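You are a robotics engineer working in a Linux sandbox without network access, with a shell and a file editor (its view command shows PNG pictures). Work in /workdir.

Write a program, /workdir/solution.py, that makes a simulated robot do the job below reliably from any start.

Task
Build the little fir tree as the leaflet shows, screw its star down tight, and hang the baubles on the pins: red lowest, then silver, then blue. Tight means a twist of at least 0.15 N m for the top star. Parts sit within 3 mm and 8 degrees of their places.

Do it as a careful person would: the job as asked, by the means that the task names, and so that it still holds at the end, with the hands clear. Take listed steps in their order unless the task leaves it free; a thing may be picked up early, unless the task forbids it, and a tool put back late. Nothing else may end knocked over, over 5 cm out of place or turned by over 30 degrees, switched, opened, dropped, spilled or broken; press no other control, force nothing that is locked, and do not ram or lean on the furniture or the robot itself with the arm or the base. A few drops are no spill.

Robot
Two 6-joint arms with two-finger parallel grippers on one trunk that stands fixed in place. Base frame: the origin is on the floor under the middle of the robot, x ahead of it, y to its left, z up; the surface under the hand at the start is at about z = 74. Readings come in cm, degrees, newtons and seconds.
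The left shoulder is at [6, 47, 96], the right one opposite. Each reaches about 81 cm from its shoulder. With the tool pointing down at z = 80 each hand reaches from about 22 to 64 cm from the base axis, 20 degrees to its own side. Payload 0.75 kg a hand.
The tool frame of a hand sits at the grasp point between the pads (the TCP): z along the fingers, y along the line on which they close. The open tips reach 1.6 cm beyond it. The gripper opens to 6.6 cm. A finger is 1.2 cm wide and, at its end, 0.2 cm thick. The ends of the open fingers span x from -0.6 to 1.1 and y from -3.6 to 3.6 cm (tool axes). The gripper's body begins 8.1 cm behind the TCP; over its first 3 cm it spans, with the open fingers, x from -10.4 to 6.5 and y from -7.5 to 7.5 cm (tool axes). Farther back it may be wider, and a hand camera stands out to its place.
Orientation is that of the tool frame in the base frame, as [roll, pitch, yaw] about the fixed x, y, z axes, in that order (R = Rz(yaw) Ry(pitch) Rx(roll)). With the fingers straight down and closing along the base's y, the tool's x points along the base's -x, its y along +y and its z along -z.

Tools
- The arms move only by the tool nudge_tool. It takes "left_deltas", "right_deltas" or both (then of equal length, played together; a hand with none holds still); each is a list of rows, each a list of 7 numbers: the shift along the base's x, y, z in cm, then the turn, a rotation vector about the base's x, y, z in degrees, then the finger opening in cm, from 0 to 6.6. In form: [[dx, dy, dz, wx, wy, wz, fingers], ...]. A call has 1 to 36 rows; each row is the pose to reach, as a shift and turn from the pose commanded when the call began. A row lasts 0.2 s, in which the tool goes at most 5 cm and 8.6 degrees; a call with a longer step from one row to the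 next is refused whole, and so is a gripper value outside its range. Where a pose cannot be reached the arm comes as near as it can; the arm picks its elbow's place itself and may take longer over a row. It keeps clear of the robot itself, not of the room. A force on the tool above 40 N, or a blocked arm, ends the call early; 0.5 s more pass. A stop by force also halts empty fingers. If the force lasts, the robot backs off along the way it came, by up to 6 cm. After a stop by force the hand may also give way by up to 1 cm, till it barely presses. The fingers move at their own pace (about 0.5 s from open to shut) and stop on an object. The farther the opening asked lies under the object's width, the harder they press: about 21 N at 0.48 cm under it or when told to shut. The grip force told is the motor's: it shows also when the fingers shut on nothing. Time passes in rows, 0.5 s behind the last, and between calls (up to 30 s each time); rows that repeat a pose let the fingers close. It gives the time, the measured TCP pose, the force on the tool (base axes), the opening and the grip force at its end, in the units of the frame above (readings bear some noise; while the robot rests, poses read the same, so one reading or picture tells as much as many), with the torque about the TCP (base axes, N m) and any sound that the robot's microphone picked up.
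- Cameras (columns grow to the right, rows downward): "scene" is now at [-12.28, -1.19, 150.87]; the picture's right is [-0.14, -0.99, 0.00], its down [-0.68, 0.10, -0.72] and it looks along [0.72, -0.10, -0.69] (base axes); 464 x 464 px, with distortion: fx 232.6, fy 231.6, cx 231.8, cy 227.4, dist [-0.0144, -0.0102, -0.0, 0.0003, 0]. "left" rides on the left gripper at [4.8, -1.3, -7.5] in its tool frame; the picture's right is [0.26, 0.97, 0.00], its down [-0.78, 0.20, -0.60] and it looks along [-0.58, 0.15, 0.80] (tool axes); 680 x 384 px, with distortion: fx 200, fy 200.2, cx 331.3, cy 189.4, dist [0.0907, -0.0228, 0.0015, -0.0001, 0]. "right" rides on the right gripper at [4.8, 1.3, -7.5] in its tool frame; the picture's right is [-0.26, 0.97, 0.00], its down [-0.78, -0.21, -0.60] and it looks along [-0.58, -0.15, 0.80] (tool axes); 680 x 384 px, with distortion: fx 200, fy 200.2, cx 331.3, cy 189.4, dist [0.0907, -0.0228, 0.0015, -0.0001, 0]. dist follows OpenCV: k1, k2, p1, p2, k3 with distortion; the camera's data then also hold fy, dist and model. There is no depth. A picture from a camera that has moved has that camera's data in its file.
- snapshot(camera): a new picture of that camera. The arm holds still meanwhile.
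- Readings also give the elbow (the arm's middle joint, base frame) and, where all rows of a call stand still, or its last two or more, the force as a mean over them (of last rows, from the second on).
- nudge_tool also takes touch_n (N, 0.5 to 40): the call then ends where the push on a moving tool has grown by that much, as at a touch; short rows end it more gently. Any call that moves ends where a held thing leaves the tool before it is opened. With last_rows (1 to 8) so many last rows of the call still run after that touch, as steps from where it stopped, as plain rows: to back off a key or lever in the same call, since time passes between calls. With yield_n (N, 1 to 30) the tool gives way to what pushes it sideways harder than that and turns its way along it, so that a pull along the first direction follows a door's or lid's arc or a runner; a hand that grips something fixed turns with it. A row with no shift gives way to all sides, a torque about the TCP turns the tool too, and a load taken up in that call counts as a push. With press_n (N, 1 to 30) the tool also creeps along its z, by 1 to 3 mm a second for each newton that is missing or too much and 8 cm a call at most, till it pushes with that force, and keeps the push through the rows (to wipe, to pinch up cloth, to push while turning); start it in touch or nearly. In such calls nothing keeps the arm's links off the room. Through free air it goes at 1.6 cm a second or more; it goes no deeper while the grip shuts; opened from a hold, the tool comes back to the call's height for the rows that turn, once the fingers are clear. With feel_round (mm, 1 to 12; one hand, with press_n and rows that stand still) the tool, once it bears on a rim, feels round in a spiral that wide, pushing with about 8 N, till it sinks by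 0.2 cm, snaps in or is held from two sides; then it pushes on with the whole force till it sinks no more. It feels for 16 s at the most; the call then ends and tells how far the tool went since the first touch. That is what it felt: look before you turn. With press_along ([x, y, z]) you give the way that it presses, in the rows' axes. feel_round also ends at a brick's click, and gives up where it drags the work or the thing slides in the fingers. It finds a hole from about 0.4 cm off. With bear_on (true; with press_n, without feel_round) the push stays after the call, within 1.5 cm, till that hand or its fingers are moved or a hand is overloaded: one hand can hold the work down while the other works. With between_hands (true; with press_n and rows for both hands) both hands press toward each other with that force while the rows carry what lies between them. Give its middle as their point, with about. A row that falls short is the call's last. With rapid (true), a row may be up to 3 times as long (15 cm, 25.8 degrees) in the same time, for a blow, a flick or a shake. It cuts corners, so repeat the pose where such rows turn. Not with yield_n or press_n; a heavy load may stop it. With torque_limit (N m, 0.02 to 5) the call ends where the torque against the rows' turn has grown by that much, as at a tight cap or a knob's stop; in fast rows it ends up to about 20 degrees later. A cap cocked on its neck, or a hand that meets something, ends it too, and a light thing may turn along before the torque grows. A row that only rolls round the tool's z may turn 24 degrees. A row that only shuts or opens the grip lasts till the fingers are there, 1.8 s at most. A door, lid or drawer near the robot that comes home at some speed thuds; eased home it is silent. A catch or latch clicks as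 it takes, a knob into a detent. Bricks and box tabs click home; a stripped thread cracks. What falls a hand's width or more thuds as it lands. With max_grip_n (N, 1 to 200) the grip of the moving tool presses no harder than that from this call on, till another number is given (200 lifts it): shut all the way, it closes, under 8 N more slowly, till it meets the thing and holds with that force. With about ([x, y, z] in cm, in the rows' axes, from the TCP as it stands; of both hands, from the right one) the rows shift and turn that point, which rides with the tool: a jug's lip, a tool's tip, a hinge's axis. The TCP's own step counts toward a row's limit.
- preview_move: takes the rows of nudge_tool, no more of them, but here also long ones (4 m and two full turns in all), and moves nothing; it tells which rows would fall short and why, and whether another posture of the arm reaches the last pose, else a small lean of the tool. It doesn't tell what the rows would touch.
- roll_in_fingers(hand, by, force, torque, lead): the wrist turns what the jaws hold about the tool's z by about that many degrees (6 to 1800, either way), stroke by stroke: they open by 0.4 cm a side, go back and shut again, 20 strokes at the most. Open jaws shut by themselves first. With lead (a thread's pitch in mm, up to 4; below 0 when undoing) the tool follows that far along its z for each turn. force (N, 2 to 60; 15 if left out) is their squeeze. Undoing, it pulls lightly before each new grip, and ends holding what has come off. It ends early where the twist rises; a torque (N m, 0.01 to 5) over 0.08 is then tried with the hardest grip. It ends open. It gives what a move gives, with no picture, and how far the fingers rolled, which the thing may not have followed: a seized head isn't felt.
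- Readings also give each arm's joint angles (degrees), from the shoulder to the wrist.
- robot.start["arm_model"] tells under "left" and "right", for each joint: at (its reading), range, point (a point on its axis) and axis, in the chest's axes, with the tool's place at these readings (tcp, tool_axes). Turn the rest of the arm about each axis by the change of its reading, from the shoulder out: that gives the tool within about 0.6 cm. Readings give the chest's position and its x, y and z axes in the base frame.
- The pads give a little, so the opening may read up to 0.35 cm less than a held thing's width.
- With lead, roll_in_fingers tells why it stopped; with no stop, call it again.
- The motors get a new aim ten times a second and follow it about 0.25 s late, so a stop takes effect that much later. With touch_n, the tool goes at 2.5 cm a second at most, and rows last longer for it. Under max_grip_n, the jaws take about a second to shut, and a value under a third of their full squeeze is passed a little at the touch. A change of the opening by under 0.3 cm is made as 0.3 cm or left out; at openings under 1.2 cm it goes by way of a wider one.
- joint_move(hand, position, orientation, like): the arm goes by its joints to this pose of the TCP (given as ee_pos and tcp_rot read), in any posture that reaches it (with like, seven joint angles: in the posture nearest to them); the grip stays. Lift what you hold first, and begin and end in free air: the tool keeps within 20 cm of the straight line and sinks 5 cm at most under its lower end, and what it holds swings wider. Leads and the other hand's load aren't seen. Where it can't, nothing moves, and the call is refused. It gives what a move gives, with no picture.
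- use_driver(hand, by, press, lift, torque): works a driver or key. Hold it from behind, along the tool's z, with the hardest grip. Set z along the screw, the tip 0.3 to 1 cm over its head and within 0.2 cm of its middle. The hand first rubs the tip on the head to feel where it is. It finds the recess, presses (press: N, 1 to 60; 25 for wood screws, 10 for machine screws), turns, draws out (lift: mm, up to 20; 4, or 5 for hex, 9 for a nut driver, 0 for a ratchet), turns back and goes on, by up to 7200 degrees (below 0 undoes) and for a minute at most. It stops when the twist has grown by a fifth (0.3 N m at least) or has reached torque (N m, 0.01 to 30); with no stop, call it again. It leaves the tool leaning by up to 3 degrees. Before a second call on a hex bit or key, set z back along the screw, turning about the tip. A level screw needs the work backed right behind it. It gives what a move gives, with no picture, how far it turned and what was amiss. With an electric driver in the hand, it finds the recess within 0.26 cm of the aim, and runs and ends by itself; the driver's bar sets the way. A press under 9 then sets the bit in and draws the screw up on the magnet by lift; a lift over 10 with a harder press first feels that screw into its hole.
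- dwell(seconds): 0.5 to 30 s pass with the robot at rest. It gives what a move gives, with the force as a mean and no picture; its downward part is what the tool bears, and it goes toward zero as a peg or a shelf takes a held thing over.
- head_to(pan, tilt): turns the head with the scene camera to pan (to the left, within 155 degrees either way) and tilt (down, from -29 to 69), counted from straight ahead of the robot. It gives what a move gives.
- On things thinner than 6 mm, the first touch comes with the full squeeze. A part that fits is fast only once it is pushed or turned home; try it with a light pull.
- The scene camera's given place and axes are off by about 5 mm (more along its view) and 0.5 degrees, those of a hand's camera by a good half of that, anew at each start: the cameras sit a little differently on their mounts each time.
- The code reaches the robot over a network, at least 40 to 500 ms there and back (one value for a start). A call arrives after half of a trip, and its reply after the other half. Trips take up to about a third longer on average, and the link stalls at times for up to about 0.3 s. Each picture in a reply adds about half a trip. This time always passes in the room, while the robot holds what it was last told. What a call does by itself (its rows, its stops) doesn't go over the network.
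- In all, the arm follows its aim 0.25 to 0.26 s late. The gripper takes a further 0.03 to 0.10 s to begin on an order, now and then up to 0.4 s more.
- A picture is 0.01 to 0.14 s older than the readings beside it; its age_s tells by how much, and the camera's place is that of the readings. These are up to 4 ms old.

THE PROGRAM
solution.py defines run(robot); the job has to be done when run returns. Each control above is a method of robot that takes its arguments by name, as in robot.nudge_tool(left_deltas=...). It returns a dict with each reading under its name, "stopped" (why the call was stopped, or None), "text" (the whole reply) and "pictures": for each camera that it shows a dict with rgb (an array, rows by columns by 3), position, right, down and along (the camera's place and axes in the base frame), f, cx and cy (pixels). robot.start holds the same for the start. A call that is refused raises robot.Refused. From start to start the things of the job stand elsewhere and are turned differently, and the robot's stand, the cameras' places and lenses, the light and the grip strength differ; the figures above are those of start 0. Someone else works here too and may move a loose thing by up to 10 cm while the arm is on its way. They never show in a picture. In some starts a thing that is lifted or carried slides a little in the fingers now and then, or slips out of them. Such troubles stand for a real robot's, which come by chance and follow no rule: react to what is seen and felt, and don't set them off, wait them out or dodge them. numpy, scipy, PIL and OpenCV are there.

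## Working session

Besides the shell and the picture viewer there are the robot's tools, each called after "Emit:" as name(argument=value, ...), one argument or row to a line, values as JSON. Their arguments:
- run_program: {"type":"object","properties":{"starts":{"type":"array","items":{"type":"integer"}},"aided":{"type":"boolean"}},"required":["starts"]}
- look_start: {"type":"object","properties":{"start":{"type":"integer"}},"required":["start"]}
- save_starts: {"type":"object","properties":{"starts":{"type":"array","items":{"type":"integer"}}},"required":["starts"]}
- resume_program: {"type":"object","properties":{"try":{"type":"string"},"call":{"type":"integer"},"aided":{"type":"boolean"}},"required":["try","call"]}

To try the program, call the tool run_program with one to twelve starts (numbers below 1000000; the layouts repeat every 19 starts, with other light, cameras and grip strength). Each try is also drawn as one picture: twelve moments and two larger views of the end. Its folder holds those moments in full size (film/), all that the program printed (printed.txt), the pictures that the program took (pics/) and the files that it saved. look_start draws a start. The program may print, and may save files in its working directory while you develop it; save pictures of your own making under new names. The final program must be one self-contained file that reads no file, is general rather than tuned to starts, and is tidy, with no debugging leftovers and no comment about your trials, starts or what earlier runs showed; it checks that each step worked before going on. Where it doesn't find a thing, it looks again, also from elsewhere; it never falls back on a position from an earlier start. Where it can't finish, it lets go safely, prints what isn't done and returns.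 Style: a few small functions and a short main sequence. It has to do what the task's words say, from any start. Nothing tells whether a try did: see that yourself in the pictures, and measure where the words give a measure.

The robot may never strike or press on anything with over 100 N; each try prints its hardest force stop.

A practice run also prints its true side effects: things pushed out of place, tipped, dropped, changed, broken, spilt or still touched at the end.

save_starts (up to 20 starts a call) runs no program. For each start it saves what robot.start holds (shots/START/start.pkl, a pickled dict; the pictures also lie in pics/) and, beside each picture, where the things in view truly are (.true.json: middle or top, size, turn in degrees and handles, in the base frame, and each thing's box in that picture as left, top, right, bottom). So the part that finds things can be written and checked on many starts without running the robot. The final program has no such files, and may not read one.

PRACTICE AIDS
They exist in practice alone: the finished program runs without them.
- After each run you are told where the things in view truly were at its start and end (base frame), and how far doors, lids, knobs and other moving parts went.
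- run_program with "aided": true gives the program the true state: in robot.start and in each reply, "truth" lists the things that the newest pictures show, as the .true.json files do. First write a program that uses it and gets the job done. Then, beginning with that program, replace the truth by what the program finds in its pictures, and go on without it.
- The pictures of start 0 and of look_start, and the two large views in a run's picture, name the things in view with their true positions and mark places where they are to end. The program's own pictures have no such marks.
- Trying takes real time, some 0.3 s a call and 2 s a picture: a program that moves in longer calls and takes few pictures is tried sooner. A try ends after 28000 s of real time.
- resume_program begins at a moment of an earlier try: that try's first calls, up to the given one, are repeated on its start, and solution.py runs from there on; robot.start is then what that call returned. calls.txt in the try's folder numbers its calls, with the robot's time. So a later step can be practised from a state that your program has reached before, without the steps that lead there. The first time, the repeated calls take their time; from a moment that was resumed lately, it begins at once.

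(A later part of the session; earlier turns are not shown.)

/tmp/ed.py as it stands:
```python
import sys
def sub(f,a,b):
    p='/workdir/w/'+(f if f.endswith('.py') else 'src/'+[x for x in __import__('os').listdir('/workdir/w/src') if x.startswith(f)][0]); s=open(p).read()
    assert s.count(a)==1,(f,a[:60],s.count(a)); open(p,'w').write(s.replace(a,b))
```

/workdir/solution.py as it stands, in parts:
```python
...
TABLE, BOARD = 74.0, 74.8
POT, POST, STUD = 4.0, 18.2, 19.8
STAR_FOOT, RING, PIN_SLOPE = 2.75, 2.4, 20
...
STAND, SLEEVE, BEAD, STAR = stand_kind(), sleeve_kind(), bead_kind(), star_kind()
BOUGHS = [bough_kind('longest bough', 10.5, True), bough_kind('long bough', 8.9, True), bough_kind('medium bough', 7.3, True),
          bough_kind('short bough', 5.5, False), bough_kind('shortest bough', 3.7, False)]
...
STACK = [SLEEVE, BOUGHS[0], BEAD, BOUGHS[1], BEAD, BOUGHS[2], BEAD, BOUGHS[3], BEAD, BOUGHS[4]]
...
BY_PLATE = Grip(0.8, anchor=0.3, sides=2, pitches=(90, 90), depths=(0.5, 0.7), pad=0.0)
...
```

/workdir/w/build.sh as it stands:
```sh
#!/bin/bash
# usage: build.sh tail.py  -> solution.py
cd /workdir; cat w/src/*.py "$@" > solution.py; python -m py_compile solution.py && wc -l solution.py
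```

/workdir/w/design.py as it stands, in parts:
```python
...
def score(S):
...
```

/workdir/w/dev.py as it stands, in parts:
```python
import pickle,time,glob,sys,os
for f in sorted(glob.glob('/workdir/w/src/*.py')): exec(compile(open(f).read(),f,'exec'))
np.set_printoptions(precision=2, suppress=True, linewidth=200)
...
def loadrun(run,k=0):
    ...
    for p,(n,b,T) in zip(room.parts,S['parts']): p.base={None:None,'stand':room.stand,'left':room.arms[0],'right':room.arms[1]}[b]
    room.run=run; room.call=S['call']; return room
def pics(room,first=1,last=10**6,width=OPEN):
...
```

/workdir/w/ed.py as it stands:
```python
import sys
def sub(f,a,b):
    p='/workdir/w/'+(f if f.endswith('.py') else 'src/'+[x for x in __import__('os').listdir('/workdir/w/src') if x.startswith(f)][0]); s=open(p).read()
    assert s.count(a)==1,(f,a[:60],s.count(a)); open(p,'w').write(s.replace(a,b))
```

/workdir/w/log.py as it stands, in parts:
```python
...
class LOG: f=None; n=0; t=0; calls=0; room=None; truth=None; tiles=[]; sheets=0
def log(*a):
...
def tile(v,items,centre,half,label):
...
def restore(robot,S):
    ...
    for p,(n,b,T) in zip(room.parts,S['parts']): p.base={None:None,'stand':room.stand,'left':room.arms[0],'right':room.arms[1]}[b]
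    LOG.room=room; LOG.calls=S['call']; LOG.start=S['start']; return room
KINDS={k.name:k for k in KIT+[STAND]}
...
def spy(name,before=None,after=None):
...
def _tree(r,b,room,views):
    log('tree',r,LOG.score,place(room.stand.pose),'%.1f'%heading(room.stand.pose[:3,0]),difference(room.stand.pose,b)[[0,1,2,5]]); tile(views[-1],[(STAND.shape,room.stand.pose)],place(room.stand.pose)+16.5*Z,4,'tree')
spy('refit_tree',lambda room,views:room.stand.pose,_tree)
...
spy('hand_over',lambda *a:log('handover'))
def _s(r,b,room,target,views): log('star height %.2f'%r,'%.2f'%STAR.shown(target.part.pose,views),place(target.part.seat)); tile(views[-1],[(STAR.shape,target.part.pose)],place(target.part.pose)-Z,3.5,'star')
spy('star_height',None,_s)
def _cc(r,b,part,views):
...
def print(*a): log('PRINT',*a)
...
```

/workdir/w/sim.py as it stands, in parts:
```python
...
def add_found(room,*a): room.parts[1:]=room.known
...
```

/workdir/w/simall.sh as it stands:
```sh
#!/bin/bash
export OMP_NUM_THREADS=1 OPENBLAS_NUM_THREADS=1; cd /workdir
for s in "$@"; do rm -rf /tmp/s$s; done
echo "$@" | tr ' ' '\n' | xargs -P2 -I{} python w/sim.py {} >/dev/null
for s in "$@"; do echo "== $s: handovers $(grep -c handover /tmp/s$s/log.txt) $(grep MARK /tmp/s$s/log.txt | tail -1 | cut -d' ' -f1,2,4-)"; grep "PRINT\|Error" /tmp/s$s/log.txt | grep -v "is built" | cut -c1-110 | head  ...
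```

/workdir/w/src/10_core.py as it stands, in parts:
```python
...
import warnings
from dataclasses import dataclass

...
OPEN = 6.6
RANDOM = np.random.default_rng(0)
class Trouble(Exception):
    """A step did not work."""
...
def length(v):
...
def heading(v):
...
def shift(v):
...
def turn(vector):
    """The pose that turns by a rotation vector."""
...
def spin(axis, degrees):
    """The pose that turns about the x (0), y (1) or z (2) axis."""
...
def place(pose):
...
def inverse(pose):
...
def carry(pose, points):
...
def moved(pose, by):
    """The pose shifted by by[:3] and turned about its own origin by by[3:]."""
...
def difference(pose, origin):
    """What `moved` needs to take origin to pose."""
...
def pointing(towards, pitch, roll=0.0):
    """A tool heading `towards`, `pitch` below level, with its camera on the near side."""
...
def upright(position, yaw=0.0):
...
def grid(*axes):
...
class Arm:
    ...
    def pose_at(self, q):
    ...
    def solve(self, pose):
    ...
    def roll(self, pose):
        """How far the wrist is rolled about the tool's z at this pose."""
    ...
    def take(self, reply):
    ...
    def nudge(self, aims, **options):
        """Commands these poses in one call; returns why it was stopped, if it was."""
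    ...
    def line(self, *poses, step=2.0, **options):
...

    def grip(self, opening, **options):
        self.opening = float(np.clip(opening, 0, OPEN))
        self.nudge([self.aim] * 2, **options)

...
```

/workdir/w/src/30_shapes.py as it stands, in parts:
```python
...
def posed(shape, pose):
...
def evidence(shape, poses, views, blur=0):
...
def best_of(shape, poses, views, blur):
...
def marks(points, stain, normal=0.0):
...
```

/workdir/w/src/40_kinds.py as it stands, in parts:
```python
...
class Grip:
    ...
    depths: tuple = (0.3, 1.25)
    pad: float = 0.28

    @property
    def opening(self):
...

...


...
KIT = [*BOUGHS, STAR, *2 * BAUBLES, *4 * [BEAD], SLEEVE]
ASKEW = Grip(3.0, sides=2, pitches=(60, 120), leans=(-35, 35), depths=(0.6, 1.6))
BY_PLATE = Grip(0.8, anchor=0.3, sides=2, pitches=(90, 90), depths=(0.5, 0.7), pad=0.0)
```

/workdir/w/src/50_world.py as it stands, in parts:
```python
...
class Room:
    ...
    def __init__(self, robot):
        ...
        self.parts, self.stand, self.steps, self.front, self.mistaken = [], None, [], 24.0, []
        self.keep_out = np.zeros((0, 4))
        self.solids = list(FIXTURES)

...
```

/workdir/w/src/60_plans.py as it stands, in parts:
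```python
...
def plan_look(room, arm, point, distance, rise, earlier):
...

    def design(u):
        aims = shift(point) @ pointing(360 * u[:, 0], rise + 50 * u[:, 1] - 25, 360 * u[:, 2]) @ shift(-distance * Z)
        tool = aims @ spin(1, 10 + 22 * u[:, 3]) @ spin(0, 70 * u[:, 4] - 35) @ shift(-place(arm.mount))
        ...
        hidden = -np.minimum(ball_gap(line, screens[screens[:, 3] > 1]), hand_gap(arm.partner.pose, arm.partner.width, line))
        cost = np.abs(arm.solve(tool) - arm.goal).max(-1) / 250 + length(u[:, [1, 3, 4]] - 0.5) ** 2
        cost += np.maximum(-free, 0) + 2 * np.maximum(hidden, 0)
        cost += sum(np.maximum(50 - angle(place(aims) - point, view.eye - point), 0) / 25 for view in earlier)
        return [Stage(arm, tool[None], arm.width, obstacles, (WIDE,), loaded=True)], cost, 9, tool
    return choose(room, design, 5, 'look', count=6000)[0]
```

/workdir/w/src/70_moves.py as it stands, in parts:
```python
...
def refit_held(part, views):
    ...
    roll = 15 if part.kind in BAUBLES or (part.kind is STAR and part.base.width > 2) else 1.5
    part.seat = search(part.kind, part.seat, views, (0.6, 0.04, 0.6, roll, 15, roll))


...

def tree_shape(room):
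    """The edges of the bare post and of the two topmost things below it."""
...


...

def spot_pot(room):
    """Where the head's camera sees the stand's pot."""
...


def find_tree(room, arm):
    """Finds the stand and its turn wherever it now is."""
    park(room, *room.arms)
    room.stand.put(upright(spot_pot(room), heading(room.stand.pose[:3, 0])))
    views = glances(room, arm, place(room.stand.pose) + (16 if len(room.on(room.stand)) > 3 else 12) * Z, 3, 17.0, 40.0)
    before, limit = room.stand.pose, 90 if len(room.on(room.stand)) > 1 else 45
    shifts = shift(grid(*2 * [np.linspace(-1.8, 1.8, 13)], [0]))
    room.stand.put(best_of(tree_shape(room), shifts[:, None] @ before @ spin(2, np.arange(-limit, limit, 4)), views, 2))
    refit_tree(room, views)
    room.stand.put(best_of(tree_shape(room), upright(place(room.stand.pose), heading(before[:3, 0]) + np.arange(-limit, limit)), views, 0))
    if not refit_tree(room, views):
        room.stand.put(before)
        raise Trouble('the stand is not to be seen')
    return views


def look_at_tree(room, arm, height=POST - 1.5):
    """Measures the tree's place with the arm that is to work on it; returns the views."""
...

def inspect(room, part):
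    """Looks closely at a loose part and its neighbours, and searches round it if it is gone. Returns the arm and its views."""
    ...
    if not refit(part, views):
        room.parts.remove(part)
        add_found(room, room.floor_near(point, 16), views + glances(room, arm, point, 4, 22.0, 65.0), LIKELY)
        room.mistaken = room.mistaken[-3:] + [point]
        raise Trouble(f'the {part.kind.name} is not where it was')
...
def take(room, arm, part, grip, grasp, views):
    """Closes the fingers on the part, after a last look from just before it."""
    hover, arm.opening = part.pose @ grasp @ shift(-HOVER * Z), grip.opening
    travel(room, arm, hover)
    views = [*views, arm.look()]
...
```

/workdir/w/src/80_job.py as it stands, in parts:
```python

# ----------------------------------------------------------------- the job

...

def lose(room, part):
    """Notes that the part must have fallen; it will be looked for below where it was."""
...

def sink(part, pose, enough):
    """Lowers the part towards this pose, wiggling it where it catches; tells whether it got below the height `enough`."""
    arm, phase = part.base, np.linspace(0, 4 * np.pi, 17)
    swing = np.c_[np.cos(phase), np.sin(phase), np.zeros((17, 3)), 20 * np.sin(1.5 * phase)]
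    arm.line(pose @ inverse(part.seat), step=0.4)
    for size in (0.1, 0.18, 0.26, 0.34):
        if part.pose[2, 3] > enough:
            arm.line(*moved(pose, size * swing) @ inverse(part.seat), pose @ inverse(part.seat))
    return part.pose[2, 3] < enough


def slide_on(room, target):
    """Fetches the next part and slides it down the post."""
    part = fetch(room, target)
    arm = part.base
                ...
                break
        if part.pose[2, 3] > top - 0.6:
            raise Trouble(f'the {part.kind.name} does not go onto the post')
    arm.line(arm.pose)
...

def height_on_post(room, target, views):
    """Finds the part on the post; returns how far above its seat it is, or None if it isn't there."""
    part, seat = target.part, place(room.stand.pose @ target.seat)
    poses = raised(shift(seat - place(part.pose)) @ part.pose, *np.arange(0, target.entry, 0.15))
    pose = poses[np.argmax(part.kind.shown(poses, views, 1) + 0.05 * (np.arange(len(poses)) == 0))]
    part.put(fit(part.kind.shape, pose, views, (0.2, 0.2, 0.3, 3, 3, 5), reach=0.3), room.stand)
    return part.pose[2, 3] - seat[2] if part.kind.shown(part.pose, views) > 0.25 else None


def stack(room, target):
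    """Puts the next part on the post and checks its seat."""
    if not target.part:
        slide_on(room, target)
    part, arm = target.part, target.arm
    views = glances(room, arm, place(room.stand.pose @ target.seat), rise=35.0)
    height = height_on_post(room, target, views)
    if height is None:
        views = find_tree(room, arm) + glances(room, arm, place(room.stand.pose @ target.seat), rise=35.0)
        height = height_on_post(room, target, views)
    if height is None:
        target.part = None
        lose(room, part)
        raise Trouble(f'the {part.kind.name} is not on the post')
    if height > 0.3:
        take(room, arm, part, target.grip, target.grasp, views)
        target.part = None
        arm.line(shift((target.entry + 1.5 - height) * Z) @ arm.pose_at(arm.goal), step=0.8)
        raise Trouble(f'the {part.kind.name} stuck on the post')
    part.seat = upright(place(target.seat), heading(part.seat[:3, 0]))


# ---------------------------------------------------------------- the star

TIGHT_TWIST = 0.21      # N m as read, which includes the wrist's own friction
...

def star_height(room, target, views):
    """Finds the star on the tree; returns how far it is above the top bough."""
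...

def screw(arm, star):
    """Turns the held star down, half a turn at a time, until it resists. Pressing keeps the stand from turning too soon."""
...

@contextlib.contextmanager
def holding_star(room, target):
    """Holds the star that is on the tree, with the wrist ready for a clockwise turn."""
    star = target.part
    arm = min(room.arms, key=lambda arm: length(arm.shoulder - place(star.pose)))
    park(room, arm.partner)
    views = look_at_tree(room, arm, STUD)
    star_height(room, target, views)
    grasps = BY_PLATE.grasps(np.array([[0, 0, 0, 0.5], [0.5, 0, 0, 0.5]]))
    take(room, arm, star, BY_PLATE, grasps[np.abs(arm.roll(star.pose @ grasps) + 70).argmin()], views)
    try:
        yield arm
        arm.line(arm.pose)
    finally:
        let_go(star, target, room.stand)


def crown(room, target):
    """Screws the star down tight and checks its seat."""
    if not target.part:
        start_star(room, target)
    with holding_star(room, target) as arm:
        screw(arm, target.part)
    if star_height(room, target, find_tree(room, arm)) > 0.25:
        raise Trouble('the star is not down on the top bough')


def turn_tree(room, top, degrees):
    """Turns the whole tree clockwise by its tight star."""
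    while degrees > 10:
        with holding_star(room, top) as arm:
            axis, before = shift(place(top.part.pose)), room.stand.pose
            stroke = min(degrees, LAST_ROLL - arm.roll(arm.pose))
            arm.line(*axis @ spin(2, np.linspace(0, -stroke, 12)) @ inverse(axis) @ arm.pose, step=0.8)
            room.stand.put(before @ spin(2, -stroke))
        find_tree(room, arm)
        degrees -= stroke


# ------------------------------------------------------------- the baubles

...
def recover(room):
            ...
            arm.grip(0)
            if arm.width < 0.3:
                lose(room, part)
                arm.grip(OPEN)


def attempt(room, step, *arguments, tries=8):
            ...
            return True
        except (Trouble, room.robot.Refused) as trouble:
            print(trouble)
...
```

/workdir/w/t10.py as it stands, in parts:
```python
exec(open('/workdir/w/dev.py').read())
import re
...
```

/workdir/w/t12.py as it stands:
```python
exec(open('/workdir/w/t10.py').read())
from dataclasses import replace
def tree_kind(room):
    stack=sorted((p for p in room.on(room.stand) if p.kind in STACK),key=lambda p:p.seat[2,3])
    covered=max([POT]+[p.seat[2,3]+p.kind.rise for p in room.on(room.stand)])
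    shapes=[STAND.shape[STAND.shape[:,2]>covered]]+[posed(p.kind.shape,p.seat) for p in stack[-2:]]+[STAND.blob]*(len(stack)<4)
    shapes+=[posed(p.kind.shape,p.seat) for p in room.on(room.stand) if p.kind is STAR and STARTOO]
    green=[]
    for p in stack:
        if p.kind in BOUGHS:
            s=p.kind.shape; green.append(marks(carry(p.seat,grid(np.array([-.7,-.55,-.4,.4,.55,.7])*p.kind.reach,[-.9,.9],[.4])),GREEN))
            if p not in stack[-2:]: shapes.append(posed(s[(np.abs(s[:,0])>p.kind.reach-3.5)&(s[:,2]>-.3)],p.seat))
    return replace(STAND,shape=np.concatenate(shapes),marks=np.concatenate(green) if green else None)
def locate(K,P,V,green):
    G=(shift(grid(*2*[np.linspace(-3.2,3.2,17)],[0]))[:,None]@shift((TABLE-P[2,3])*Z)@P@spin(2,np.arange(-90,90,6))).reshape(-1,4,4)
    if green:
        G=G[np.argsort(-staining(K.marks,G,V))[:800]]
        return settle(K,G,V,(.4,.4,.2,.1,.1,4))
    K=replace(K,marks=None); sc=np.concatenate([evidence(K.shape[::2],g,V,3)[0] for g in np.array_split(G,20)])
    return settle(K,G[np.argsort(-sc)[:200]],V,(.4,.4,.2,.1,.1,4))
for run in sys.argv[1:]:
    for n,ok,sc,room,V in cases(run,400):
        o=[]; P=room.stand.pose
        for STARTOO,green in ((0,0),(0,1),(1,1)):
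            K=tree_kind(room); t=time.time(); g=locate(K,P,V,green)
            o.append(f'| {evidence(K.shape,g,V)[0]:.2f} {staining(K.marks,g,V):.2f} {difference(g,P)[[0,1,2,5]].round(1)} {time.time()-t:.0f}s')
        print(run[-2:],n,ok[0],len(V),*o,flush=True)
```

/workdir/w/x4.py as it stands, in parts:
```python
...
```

```bash
cd /workdir; export OMP_NUM_THREADS=1 OPENBLAS_NUM_THREADS=1; cat > /tmp/e1.py <<'E'
exec(open('/workdir/w/ed.py').read())
import re
def cut(f,a,b,new):
    p='/workdir/w/src/'+[x for x in __import__('os').listdir('/workdir/w/src') if x.startswith(f)][0]; s=open(p).read()
    assert s.count(a)==1,(a,s.count(a)); i=s.index(a); j=s.index(b,i+1); open(p,'w').write(s[:i]+new+s[j:])
sub('10','from dataclasses import dataclass','from dataclasses import dataclass, replace')
sub('10','''    def grip(self, opening, **options):
        self.opening = float(np.clip(opening, 0, OPEN))
        self.nudge([self.aim] * 2, **options)''','''    def grip(self, opening, force=200):
        self.opening = float(opening)
        self.nudge([self.aim] * 2, max_grip_n=force)''')
sub('40','''    pad: float = 0.28
''','''    pad: float = 0.28
    dip: float = 0.0            # how much deeper the fingers go than planned, at the risk of a light touch
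''')
sub('40',"leans=(-35, 35), depths=(0.6, 1.6))","leans=(-35, 35), depths=(0.8, 2.0), dip=0.25)")
sub('70','''    hover, arm.opening = part.pose @ grasp @ shift(-HOVER * Z), grip.opening
''','''    grasp = grasp @ shift(grip.dip * Z)
    hover, arm.opening = part.pose @ grasp @ shift(-HOVER * Z), grip.opening
''')
sub('50','''        self.keep_out = np.zeros((0, 4))
''','''        self.keep_out, self.stacked = np.zeros((0, 4)), []
''')
cut('70','def tree_shape(room):','def spot_pot','''def tree_kind(room):
    """The tree as it now looks: its bare post, its two topmost parts, and the ends of the boughs below these."""
    covered = max([POT] + [part.seat[2, 3] + part.kind.rise for part in room.on(room.stand)])
    shapes, greens = [STAND.shape[STAND.shape[:, 2] > covered]] + [STAND.blob] * (len(room.stacked) < 4), []
    for part in room.stacked:
        shape, reach = part.kind.shape, part.kind.reach
        ends = (np.abs(shape[:, 0]) > reach - 3.5) & (shape[:, 2] > -0.3) & (reach > 0)
        shapes.append(posed(shape if part in room.stacked[-2:] else shape[ends], part.seat))
        if reach:
            greens.append(marks(carry(part.seat, grid(reach * np.array([-0.7, -0.55, -0.4, 0.4, 0.55, 0.7]), [-0.9, 0.9], [0.4])), GREEN))
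    return replace(STAND, shape=np.concatenate(shapes), marks=np.concatenate(greens) if greens else None)


def refit_tree(room, views):
    """Corrects the stand's pose; tells whether the views show it within a few centimetres of there."""
    tree, start = tree_kind(room), upright([*place(room.stand.pose)[:2], TABLE], heading(room.stand.pose[:3, 0]))
    shape, spread = tree.shape, (0.4, 0.4, 0.2, 0.1, 0.1, 1.0 if tree.marks is None else 4.0)
    wide, close = grid(*2 * [np.linspace(-4.2, 4.2, 29)], [0]), grid(*2 * [np.linspace(-0.8, 0.8, 9)], np.linspace(-0.4, 0.4, 5))
    if tree.marks is None:
        far = best_of(shape, shift(wide) @ start, views, 2)
    else:
        guesses = (shift(wide)[:, None] @ start @ spin(2, np.arange(-90, 90, 7.5))).reshape(-1, 4, 4)
        greenness = np.concatenate([staining(tree.marks, piece, views) for piece in np.array_split(guesses, 10)])
        far = settle(tree, guesses[np.argsort(-greenness)[:1200]], views, spread)
    poses = np.array([fit(shape, best_of(shape, shift(close) @ guess, views, 1), views, spread, reach=0.25) for guess in (start, far)])
    scores = tree.shown(poses, views)
    pose = poses[scores.argmax()]
    if tree.marks is None:
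        found = max(scores.max(), evidence(shape[length(shape[:, :2]) < 1.7], pose, views)[0]) > 0.23
    else:
        found = scores.max() > 0.35 and evidence(shape, pose, views)[0] > 0.18
    LOG.score = scores
    if found:
        room.stand.put(upright(place(pose), heading(pose[:3, 0])))
    return found


''')
cut('70','def find_tree(room, arm):','def look_at_tree','''def find_tree(room, arm):
    """Finds the stand and its turn wherever it now is."""
    park(room, *room.arms)
    stand = room.stand
    stand.put(upright(spot_pot(room), heading(stand.pose[:3, 0])))
    views = glances(room, arm, place(stand.pose) + (16 if len(room.stacked) > 3 else 12) * Z, 3, 17.0, 40.0)
    if len(room.stacked) < 2:
        refit_tree(room, views)
        shifts = shift(grid(*2 * [np.linspace(-0.2, 0.2, 5)], [0]))
        stand.put(best_of(tree_kind(room).shape, shifts[:, None] @ stand.pose @ spin(2, np.arange(-45, 45)), views, 0))
    if not refit_tree(room, views):
        raise Trouble('the stand is not to be seen')
    return views


''')
sub('70','''    part.seat = search(part.kind, part.seat, views, (0.6, 0.04, 0.6, roll, 15, roll))
''','''    kind = replace(BEAD, marks=None) if part.kind is BEAD else part.kind
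    part.seat = search(kind, part.seat, views, (0.6, 0.04, 0.6, roll, 15, roll))
    if part.kind in STACK and kind.shown(part.seat, views) < 0.28:
        part.seat = search(kind, part.seat, views, (0.6, 0.04, 0.6, roll, 50, roll))
''')
sub('70','''def inspect(room, part):''','''def search_round(room, part):
    """Looks for a part that is not where it should be, round the spot below that place."""
    point = room.floor(place(part.pose)[None])[0]
    room.parts.remove(part)
    arm = nearer_arm(room, point)
    with contextlib.suppress(Trouble):
        park(room, arm.partner)
        add_found(room, room.floor_near(point, 18), glances(room, arm, point, 5, 21.0, 60.0), LIKELY)


def inspect(room, part):''')
sub('70','''        room.parts.remove(part)
        add_found(room, room.floor_near(point, 16), views + glances(room, arm, point, 4, 22.0, 65.0), LIKELY)
''','''        search_round(room, part)
''')
cut('80','def lose(room, part):','def sink','')
s=open('/workdir/w/src/80_job.py').read().replace('lose(room, ','search_round(room, '); open('/workdir/w/src/80_job.py','w').write(s)
sub('80','''            if arm.width < 0.3:
                search_round(room, part)
                arm.grip(OPEN)''','''            if arm.width < 0.3:
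                arm.grip(OPEN)
                part.put(part.pose)
                search_round(room, part)''')
sub('80','''        search_round(room, target.part)
        target.part = None
''','''        part, target.part = target.part, None
        search_round(room, part)
''')
cut('80','def sink(','def slide_on','''def sink(part, pose, enough):
    """Lowers the part towards this pose, wiggling it where it catches; tells whether it got below the height `enough`."""
    arm, phase = part.base, np.linspace(0, 4 * np.pi, 17)
    swing = np.c_[np.cos(phase), np.sin(phase), np.zeros((17, 3)), 20 * np.sin(1.5 * phase)]
    arm.line(pose @ inverse(part.seat), step=0.4)
    for size in (0.1, 0.18, 0.26, 0.34):
        if part.pose[2, 3] > enough:
            if part.pose[2, 3] - part.kind.rise < TABLE + POST - 0.4:
                arm.grip(0, force=6)    # a light grip lets the part line up with the post
            arm.line(*moved(pose, size * swing) @ inverse(part.seat), pose @ inverse(part.seat))
    return part.pose[2, 3] < enough


''')
sub('80','''        if part.pose[2, 3] > top - 0.6:
''','''        if part.pose[2, 3] > top - 0.6 or length((place(part.pose) - place(room.stand.pose))[:2]) > 0.55:
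''')
cut('80','def height_on_post','# ------','''def height_on_post(room, target, views):
    """Finds the part on the post; returns how far above its seat it is, or None if it isn't there."""
    part, seat = target.part, place(room.stand.pose @ target.seat)
    poses = raised(shift(seat - place(part.pose)) @ part.pose, *np.arange(0, target.entry, 0.15))
    pose = poses[np.argmax(part.kind.shown(poses, views, 1) + 0.05 * (np.arange(len(poses)) == 0))]
    part.put(fit(part.kind.shape, pose, views, (0.2, 0.2, 0.3, 3, 3, 5), reach=0.3), room.stand)
    return part.pose[2, 3] - seat[2] if part.kind.shown(part.pose, views) > 0.33 else None


def stack(room, target):
    """Puts the next part on the post and checks its seat."""
    if not target.part:
        slide_on(room, target)
    part, arm = target.part, target.arm
    views = glances(room, arm, place(room.stand.pose @ target.seat), rise=35.0)
    height = height_on_post(room, target, views)
    if height is None or height > 0.3:
        views = find_tree(room, arm) + glances(room, arm, place(room.stand.pose @ target.seat), rise=35.0)
        height = height_on_post(room, target, views)
    if height is None:
        target.part = None
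        search_round(room, part)
        raise Trouble(f'the {part.kind.name} is not on the post')
    if height > 0.3:
        take(room, arm, part, target.grip, target.grasp, views)
        target.part = None
        arm.line(shift((target.entry + 1.5 - height) * Z) @ arm.pose_at(arm.goal), step=0.8)
        raise Trouble(f'the {part.kind.name} stuck on the post')
    part.seat = upright(place(target.seat), heading(part.seat[:3, 0]))
    room.stacked.append(part)


''')
cut('80','def star_height','def screw','''def look_at_star(room, star):
    """Finds the star on the tree with the nearer arm. Returns that arm, its views, and the star's height above its seat or None."""
    for _ in range(2):
        arm = min(room.arms, key=lambda arm: length(arm.shoulder - place(star.pose)))
        park(room, arm.partner)
        views = look_at_tree(room, arm, STUD)
        seat = place(room.stand.pose) + (POT + 2 * sum(kind.rise for kind in STACK) + STAR_FOOT) * Z
        poses = raised(upright(seat, np.arange(0, 180, 4)), 0, 0.25, 0.5).reshape(-1, 4, 4)
        pose = fit(STAR.shape, poses[STAR.shown(poses, views, 1).argmax()], views, (0.2, 0.2, 0.3, 1, 1, 5), reach=0.3)
        LOG.score = STAR.shown(pose, views)
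        if STAR.shown(pose, views) > 0.35:
            star.put(upright(place(pose), heading(pose[:3, 0])), room.stand)
            return arm, views, pose[2, 3] - seat[2]
    return arm, views, None


''')
cut('80','@contextlib.contextmanager\ndef holding_star','# ------','''@contextlib.contextmanager
def holding_star(room, target, arm, views):
    """Holds the star that is on the tree, with the wrist ready for a clockwise turn."""
    star, grasps = target.part, BY_PLATE.grasps(np.array([[0, 0, 0, 0.5], [0.5, 0, 0, 0.5]]))
    take(room, arm, star, BY_PLATE, grasps[np.abs(arm.roll(star.pose @ grasps) + 70).argmin()], views)
    try:
        yield
        arm.line(arm.pose)
    finally:
        let_go(star, target, room.stand)


def crown(room, target):
    """Screws the star down tight and checks its seat."""
    if not target.part:
        start_star(room, target)
    star = target.part
    arm, views, height = look_at_star(room, star)
    if height is None:
        target.part = None
        search_round(room, star)
        raise Trouble('the star is not on the stud')
    with holding_star(room, target, arm, views):
        screw(arm, star)
    height = look_at_star(room, star)[2]
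    if height is None or height > 0.25:
        raise Trouble('the star is not down on the top bough')


def turn_tree(room, top, degrees):
    """Turns the whole tree clockwise by its tight star."""
    while degrees > 10:
        arm, views, _ = look_at_star(room, top.part)
        with holding_star(room, top, arm, views):
            axis, before = shift(place(top.part.pose)), room.stand.pose
            stroke = min(degrees, LAST_ROLL - arm.roll(arm.pose))
            arm.line(*axis @ spin(2, np.linspace(0, -stroke, 12)) @ inverse(axis) @ arm.pose, step=0.8)
            room.stand.put(before @ spin(2, -stroke))
        look_at_tree(room, arm, 12)
        degrees -= stroke


''')
sub('80','except (Trouble, room.robot.Refused) as trouble:','except (Trouble, ValueError, room.robot.Refused) as trouble:')
sub('60','''        aims = shift(point) @ pointing(360 * u[:, 0], rise + 50 * u[:, 1] - 25, 360 * u[:, 2]) @ shift(-distance * Z)''','''        further = u[:, 5] ** 3
        aims = shift(point) @ pointing(360 * u[:, 0], rise + 50 * u[:, 1] - 25, 360 * u[:, 2]) @ shift(-np.outer(distance * (1 + further), Z))''')
sub('60','''length(u[:, [1, 3, 4]] - 0.5) ** 2
''','''length(u[:, [1, 3, 4]] - 0.5) ** 2 + 3 * further
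''')
sub('60',"choose(room, design, 5, 'look', count=6000)","choose(room, design, 6, 'look', count=8000)")
sub('log.py',"""def _s(r,b,room,target,views): log('star height %.2f'%r,'%.2f'%STAR.shown(target.part.pose,views),place(target.part.seat)); tile(views[-1],[(STAR.shape,target.part.pose)],place(target.part.pose)-Z,3.5,'star')
spy('star_height',None,_s)""","""def _s(r,b,room,star): log('star height',r[2] and round(r[2],2),'%.2f'%LOG.score,place(star.seat)); tile(r[1][-1],[(STAR.shape,star.pose)],place(star.pose)-Z,3.5,'star')
spy('look_at_star',None,_s)""")
sub('log.py',"    LOG.room=room; LOG.calls=S['call']","    room.stacked=sorted((p for p in room.on(room.stand) if p.kind in STACK),key=lambda p:p.seat[2,3])\n    for p in room.parts: p.lay=p.pose\n    LOG.room=room; LOG.calls=S['call']")
sub('dev.py',"    room.run=run;","    room.stacked=sorted((p for p in room.on(room.stand) if p.kind in STACK),key=lambda p:p.seat[2,3])\n    room.run=run;")
sub('log.py',"tile(views[-1],[(STAND.shape,room.stand.pose)],place(room.stand.pose)+16.5*Z,4,'tree')","tile(views[-1],[(tree_kind(room).shape,room.stand.pose)],place(room.stand.pose)+15.5*Z,6,'tree')")
E
python /tmp/e1.py; python - <<'E'
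s=open('/workdir/w/ed.py').read()
if 'def cut' not in s:
    t=open('/tmp/e1.py').read(); open('/workdir/w/ed.py','a').write(t[t.index('def cut'):t.index("sub('10','from data")])
E
cat > w/t13.py <<'E'
exec(open('/workdir/w/t10.py').read())
for run in sys.argv[1:]:
    o=[]
    for n,ok,sc,room,V in cases(run,0):
        P=room.stand.pose; room.stand.put(moved(P,np.r_[RANDOM.uniform(-2.5,2.5,2),0,0,0,RANDOM.uniform(-60,60)*(len(room.stacked)>1)])); t=time.time(); r=refit_tree(room,V); d=difference(room.stand.pose,P)[[0,1,2,5]]
        if not r or length(d[:2])>.15 or abs(d[3])>3: print(run[-2:],n,ok[0],len(room.stacked),len(V),r,LOG.score,d.round(1),'%.0fs'%(time.time()-t),flush=True)
        else: o.append(LOG.score.max())
    print('fine',np.array(o))
E
(timeout 500 python w/t13.py 024_start39 024_start48 > /tmp/a.txt 2>&1 &  timeout 500 python w/t13.py 024_start41 024_start44 > /tmp/b.txt 2>&1; wait); cat /tmp/a.txt /tmp/b.txt | tr -s ' '
```

```text
39 212 T 3 2 False [0.35 0.38] [-0.8 0.6 0. 52.3] 1s
39 443 T 10 2 True [0.24 0.47] [ 0.2 -0.1 0. 0.3] 1s
39 567 T 10 3 True [0.21 0.57] [ 2.6 2.6 -0.2 -27.4] 2s
39 572 F 10 2 True [0.19 0.52] [ 2.8 2.6 -0.3 -28.3] 1s
39 599 T 10 3 True [0.25 0.55] [0.4 0.2 0.2 4.8] 2s
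39 640 F 10 2 True [0.22 0.47] [ 0.1 0.1 -0.1 -1.6] 1s
39 648 T 10 3 True [0.37 0.52] [0.1 0.1 0.1 8.3] 2s
39 666 T 10 3 True [0.27 0.53] [-0. 0.1 0.1 8.7] 2s
39 752 T 10 3 True [0.23 0.54] [ -1.3 -1. 0. -43.2] 2s
39 768 T 10 3 True [0.26 0.57] [0. 0.1 0. 3.3] 2s
39 869 F 10 2 True [0.2 0.4] [-0.1 0.1 -0.2 1. ] 1s
39 877 F 10 3 True [0.3 0.53] [-0.2 0.2 -0. 12.9] 2s
39 897 T 10 3 True [0.25 0.51] [0.1 0.1 0. 9.4] 2s
fine [0.54 0.52 0.63 0.58 0.28 0.44 0.61 0.54 0.6 0.62 0.58 0.56 0.55 0.49 0.54 0.43 0.4 ]
48 213 T 3 2 False [0.33 0.37] [ -1.9 0.4 0. -51.3] 1s
48 335 F 6 2 True [0.24 0.6 ] [ 0.6 -0.1 0. 6.1] 1s
48 439 F 8 3 True [0.2 0.62] [ 1. -2.7 -0.1 10.3] 2s
fine [0.62 0.54 0.62 0.57 0.26 0.47 0.59 0.56 0.62 0.55 0.55 0.56 0.6 ]
41 224 T 3 2 False [0.28 0.38] [-0.8 0.6 0. 52.3] 1s
41 606 F 10 3 True [0.23 0.58] [ 0.2 0.4 0. 25. ] 2s
41 610 F 10 2 True [0.19 0.49] [ 0.5 -0.6 0. -21.3] 1s
41 638 T 10 3 True [0.23 0.56] [-0. -0. 0. 3.2] 2s
41 682 F 10 2 True [0.12 0.44] [ 0.3 0.1 -0. -2.9] 1s
fine [0.6 0.55 0.61 0.49 0.31 0.57 0.53 0.52 0.56 0.39 0.58 0.58 0.55 0.49 0.54 0.59 0.55 0.56 0.52 0.54]
fine [0.61 0.53 0.61 0.51 0.23 0.54]
```

```bash
cd /workdir; export OMP_NUM_THREADS=1 OPENBLAS_NUM_THREADS=1; python - <<'E'
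exec(open('w/ed.py').read())
cut('70','''    if tree.marks is None:
        far =''','''    scores = tree.shown''','''    guesses = [start, best_of(shape, shift(wide) @ start, views, 2)]
    if tree.marks is not None:
        turned = (shift(wide)[:, None] @ start @ spin(2, np.arange(-90, 90, 7.5))).reshape(-1, 4, 4)
        greenness = np.concatenate([staining(tree.marks, piece, views) for piece in np.array_split(turned, 10)])
        guesses.append(settle(tree, turned[np.argsort(-greenness)[:1200]], views, spread))
    poses = np.array([fit(shape, best_of(shape, shift(close) @ guess, views, 1), views, spread, reach=0.25) for guess in guesses])
''')
E
cat > w/k10.py <<'E'
exec(open('/workdir/w/dev.py').read())
room=loadrun('024_start44',4); p=[p for p in room.parts if p.kind is BOUGHS[1]][0]
for a in room.arms: a.joints=a.goal=a.solve(a.rest)
for x in (66,68.4,70,71):
  for yaw in (95,80):
    p.put(upright([x,37.7,74.4],yaw)); t=OnTable(room,p); g,c=cost_of(plan_move,room,room.arms[0],p,t)
    print(x,yaw,c,None if g is None else ((p.pose@g)[:3,1],(inverse(g)@[0,0,0,1])[2]))
E
python w/k10.py; w/build.sh w/log.py w/x4.py; timeout 400 w/simall.sh 6 9
```

```text
66 95 1.87828175784035 (array([-0.97, -0.12, -0.23]), np.float64(1.9998799999999997))
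66 80 1.5478245790591196 (array([ 0.98, -0.15,  0.15]), np.float64(1.9686970018231875))
68.4 95 1.5896939425485859 (array([-0.97, -0.15, -0.18]), np.float64(1.9990233820166863))
68.4 80 1.7113652243224924 (array([-0.96,  0.16, -0.23]), np.float64(1.99988))
70 95 inf None
70 80 inf None
71 95 inf None
71 80 inf None
2196 solution.py
== 6: handovers 1 850 1970s 25 decorate blue bauble cpu 91
217 470s PRINT there was no room to pick the long bough up
== 9: handovers 1 808 1866s 25 decorate blue bauble cpu 75
```

```bash
cd /workdir; sed -i 's/depths=(0.8, 2.0), dip=0.25/depths=(1.0, 2.1), dip=0.5/' w/src/40_kinds.py; w/build.sh w/log.py w/x4.py
```

```text
2196 solution.py
```

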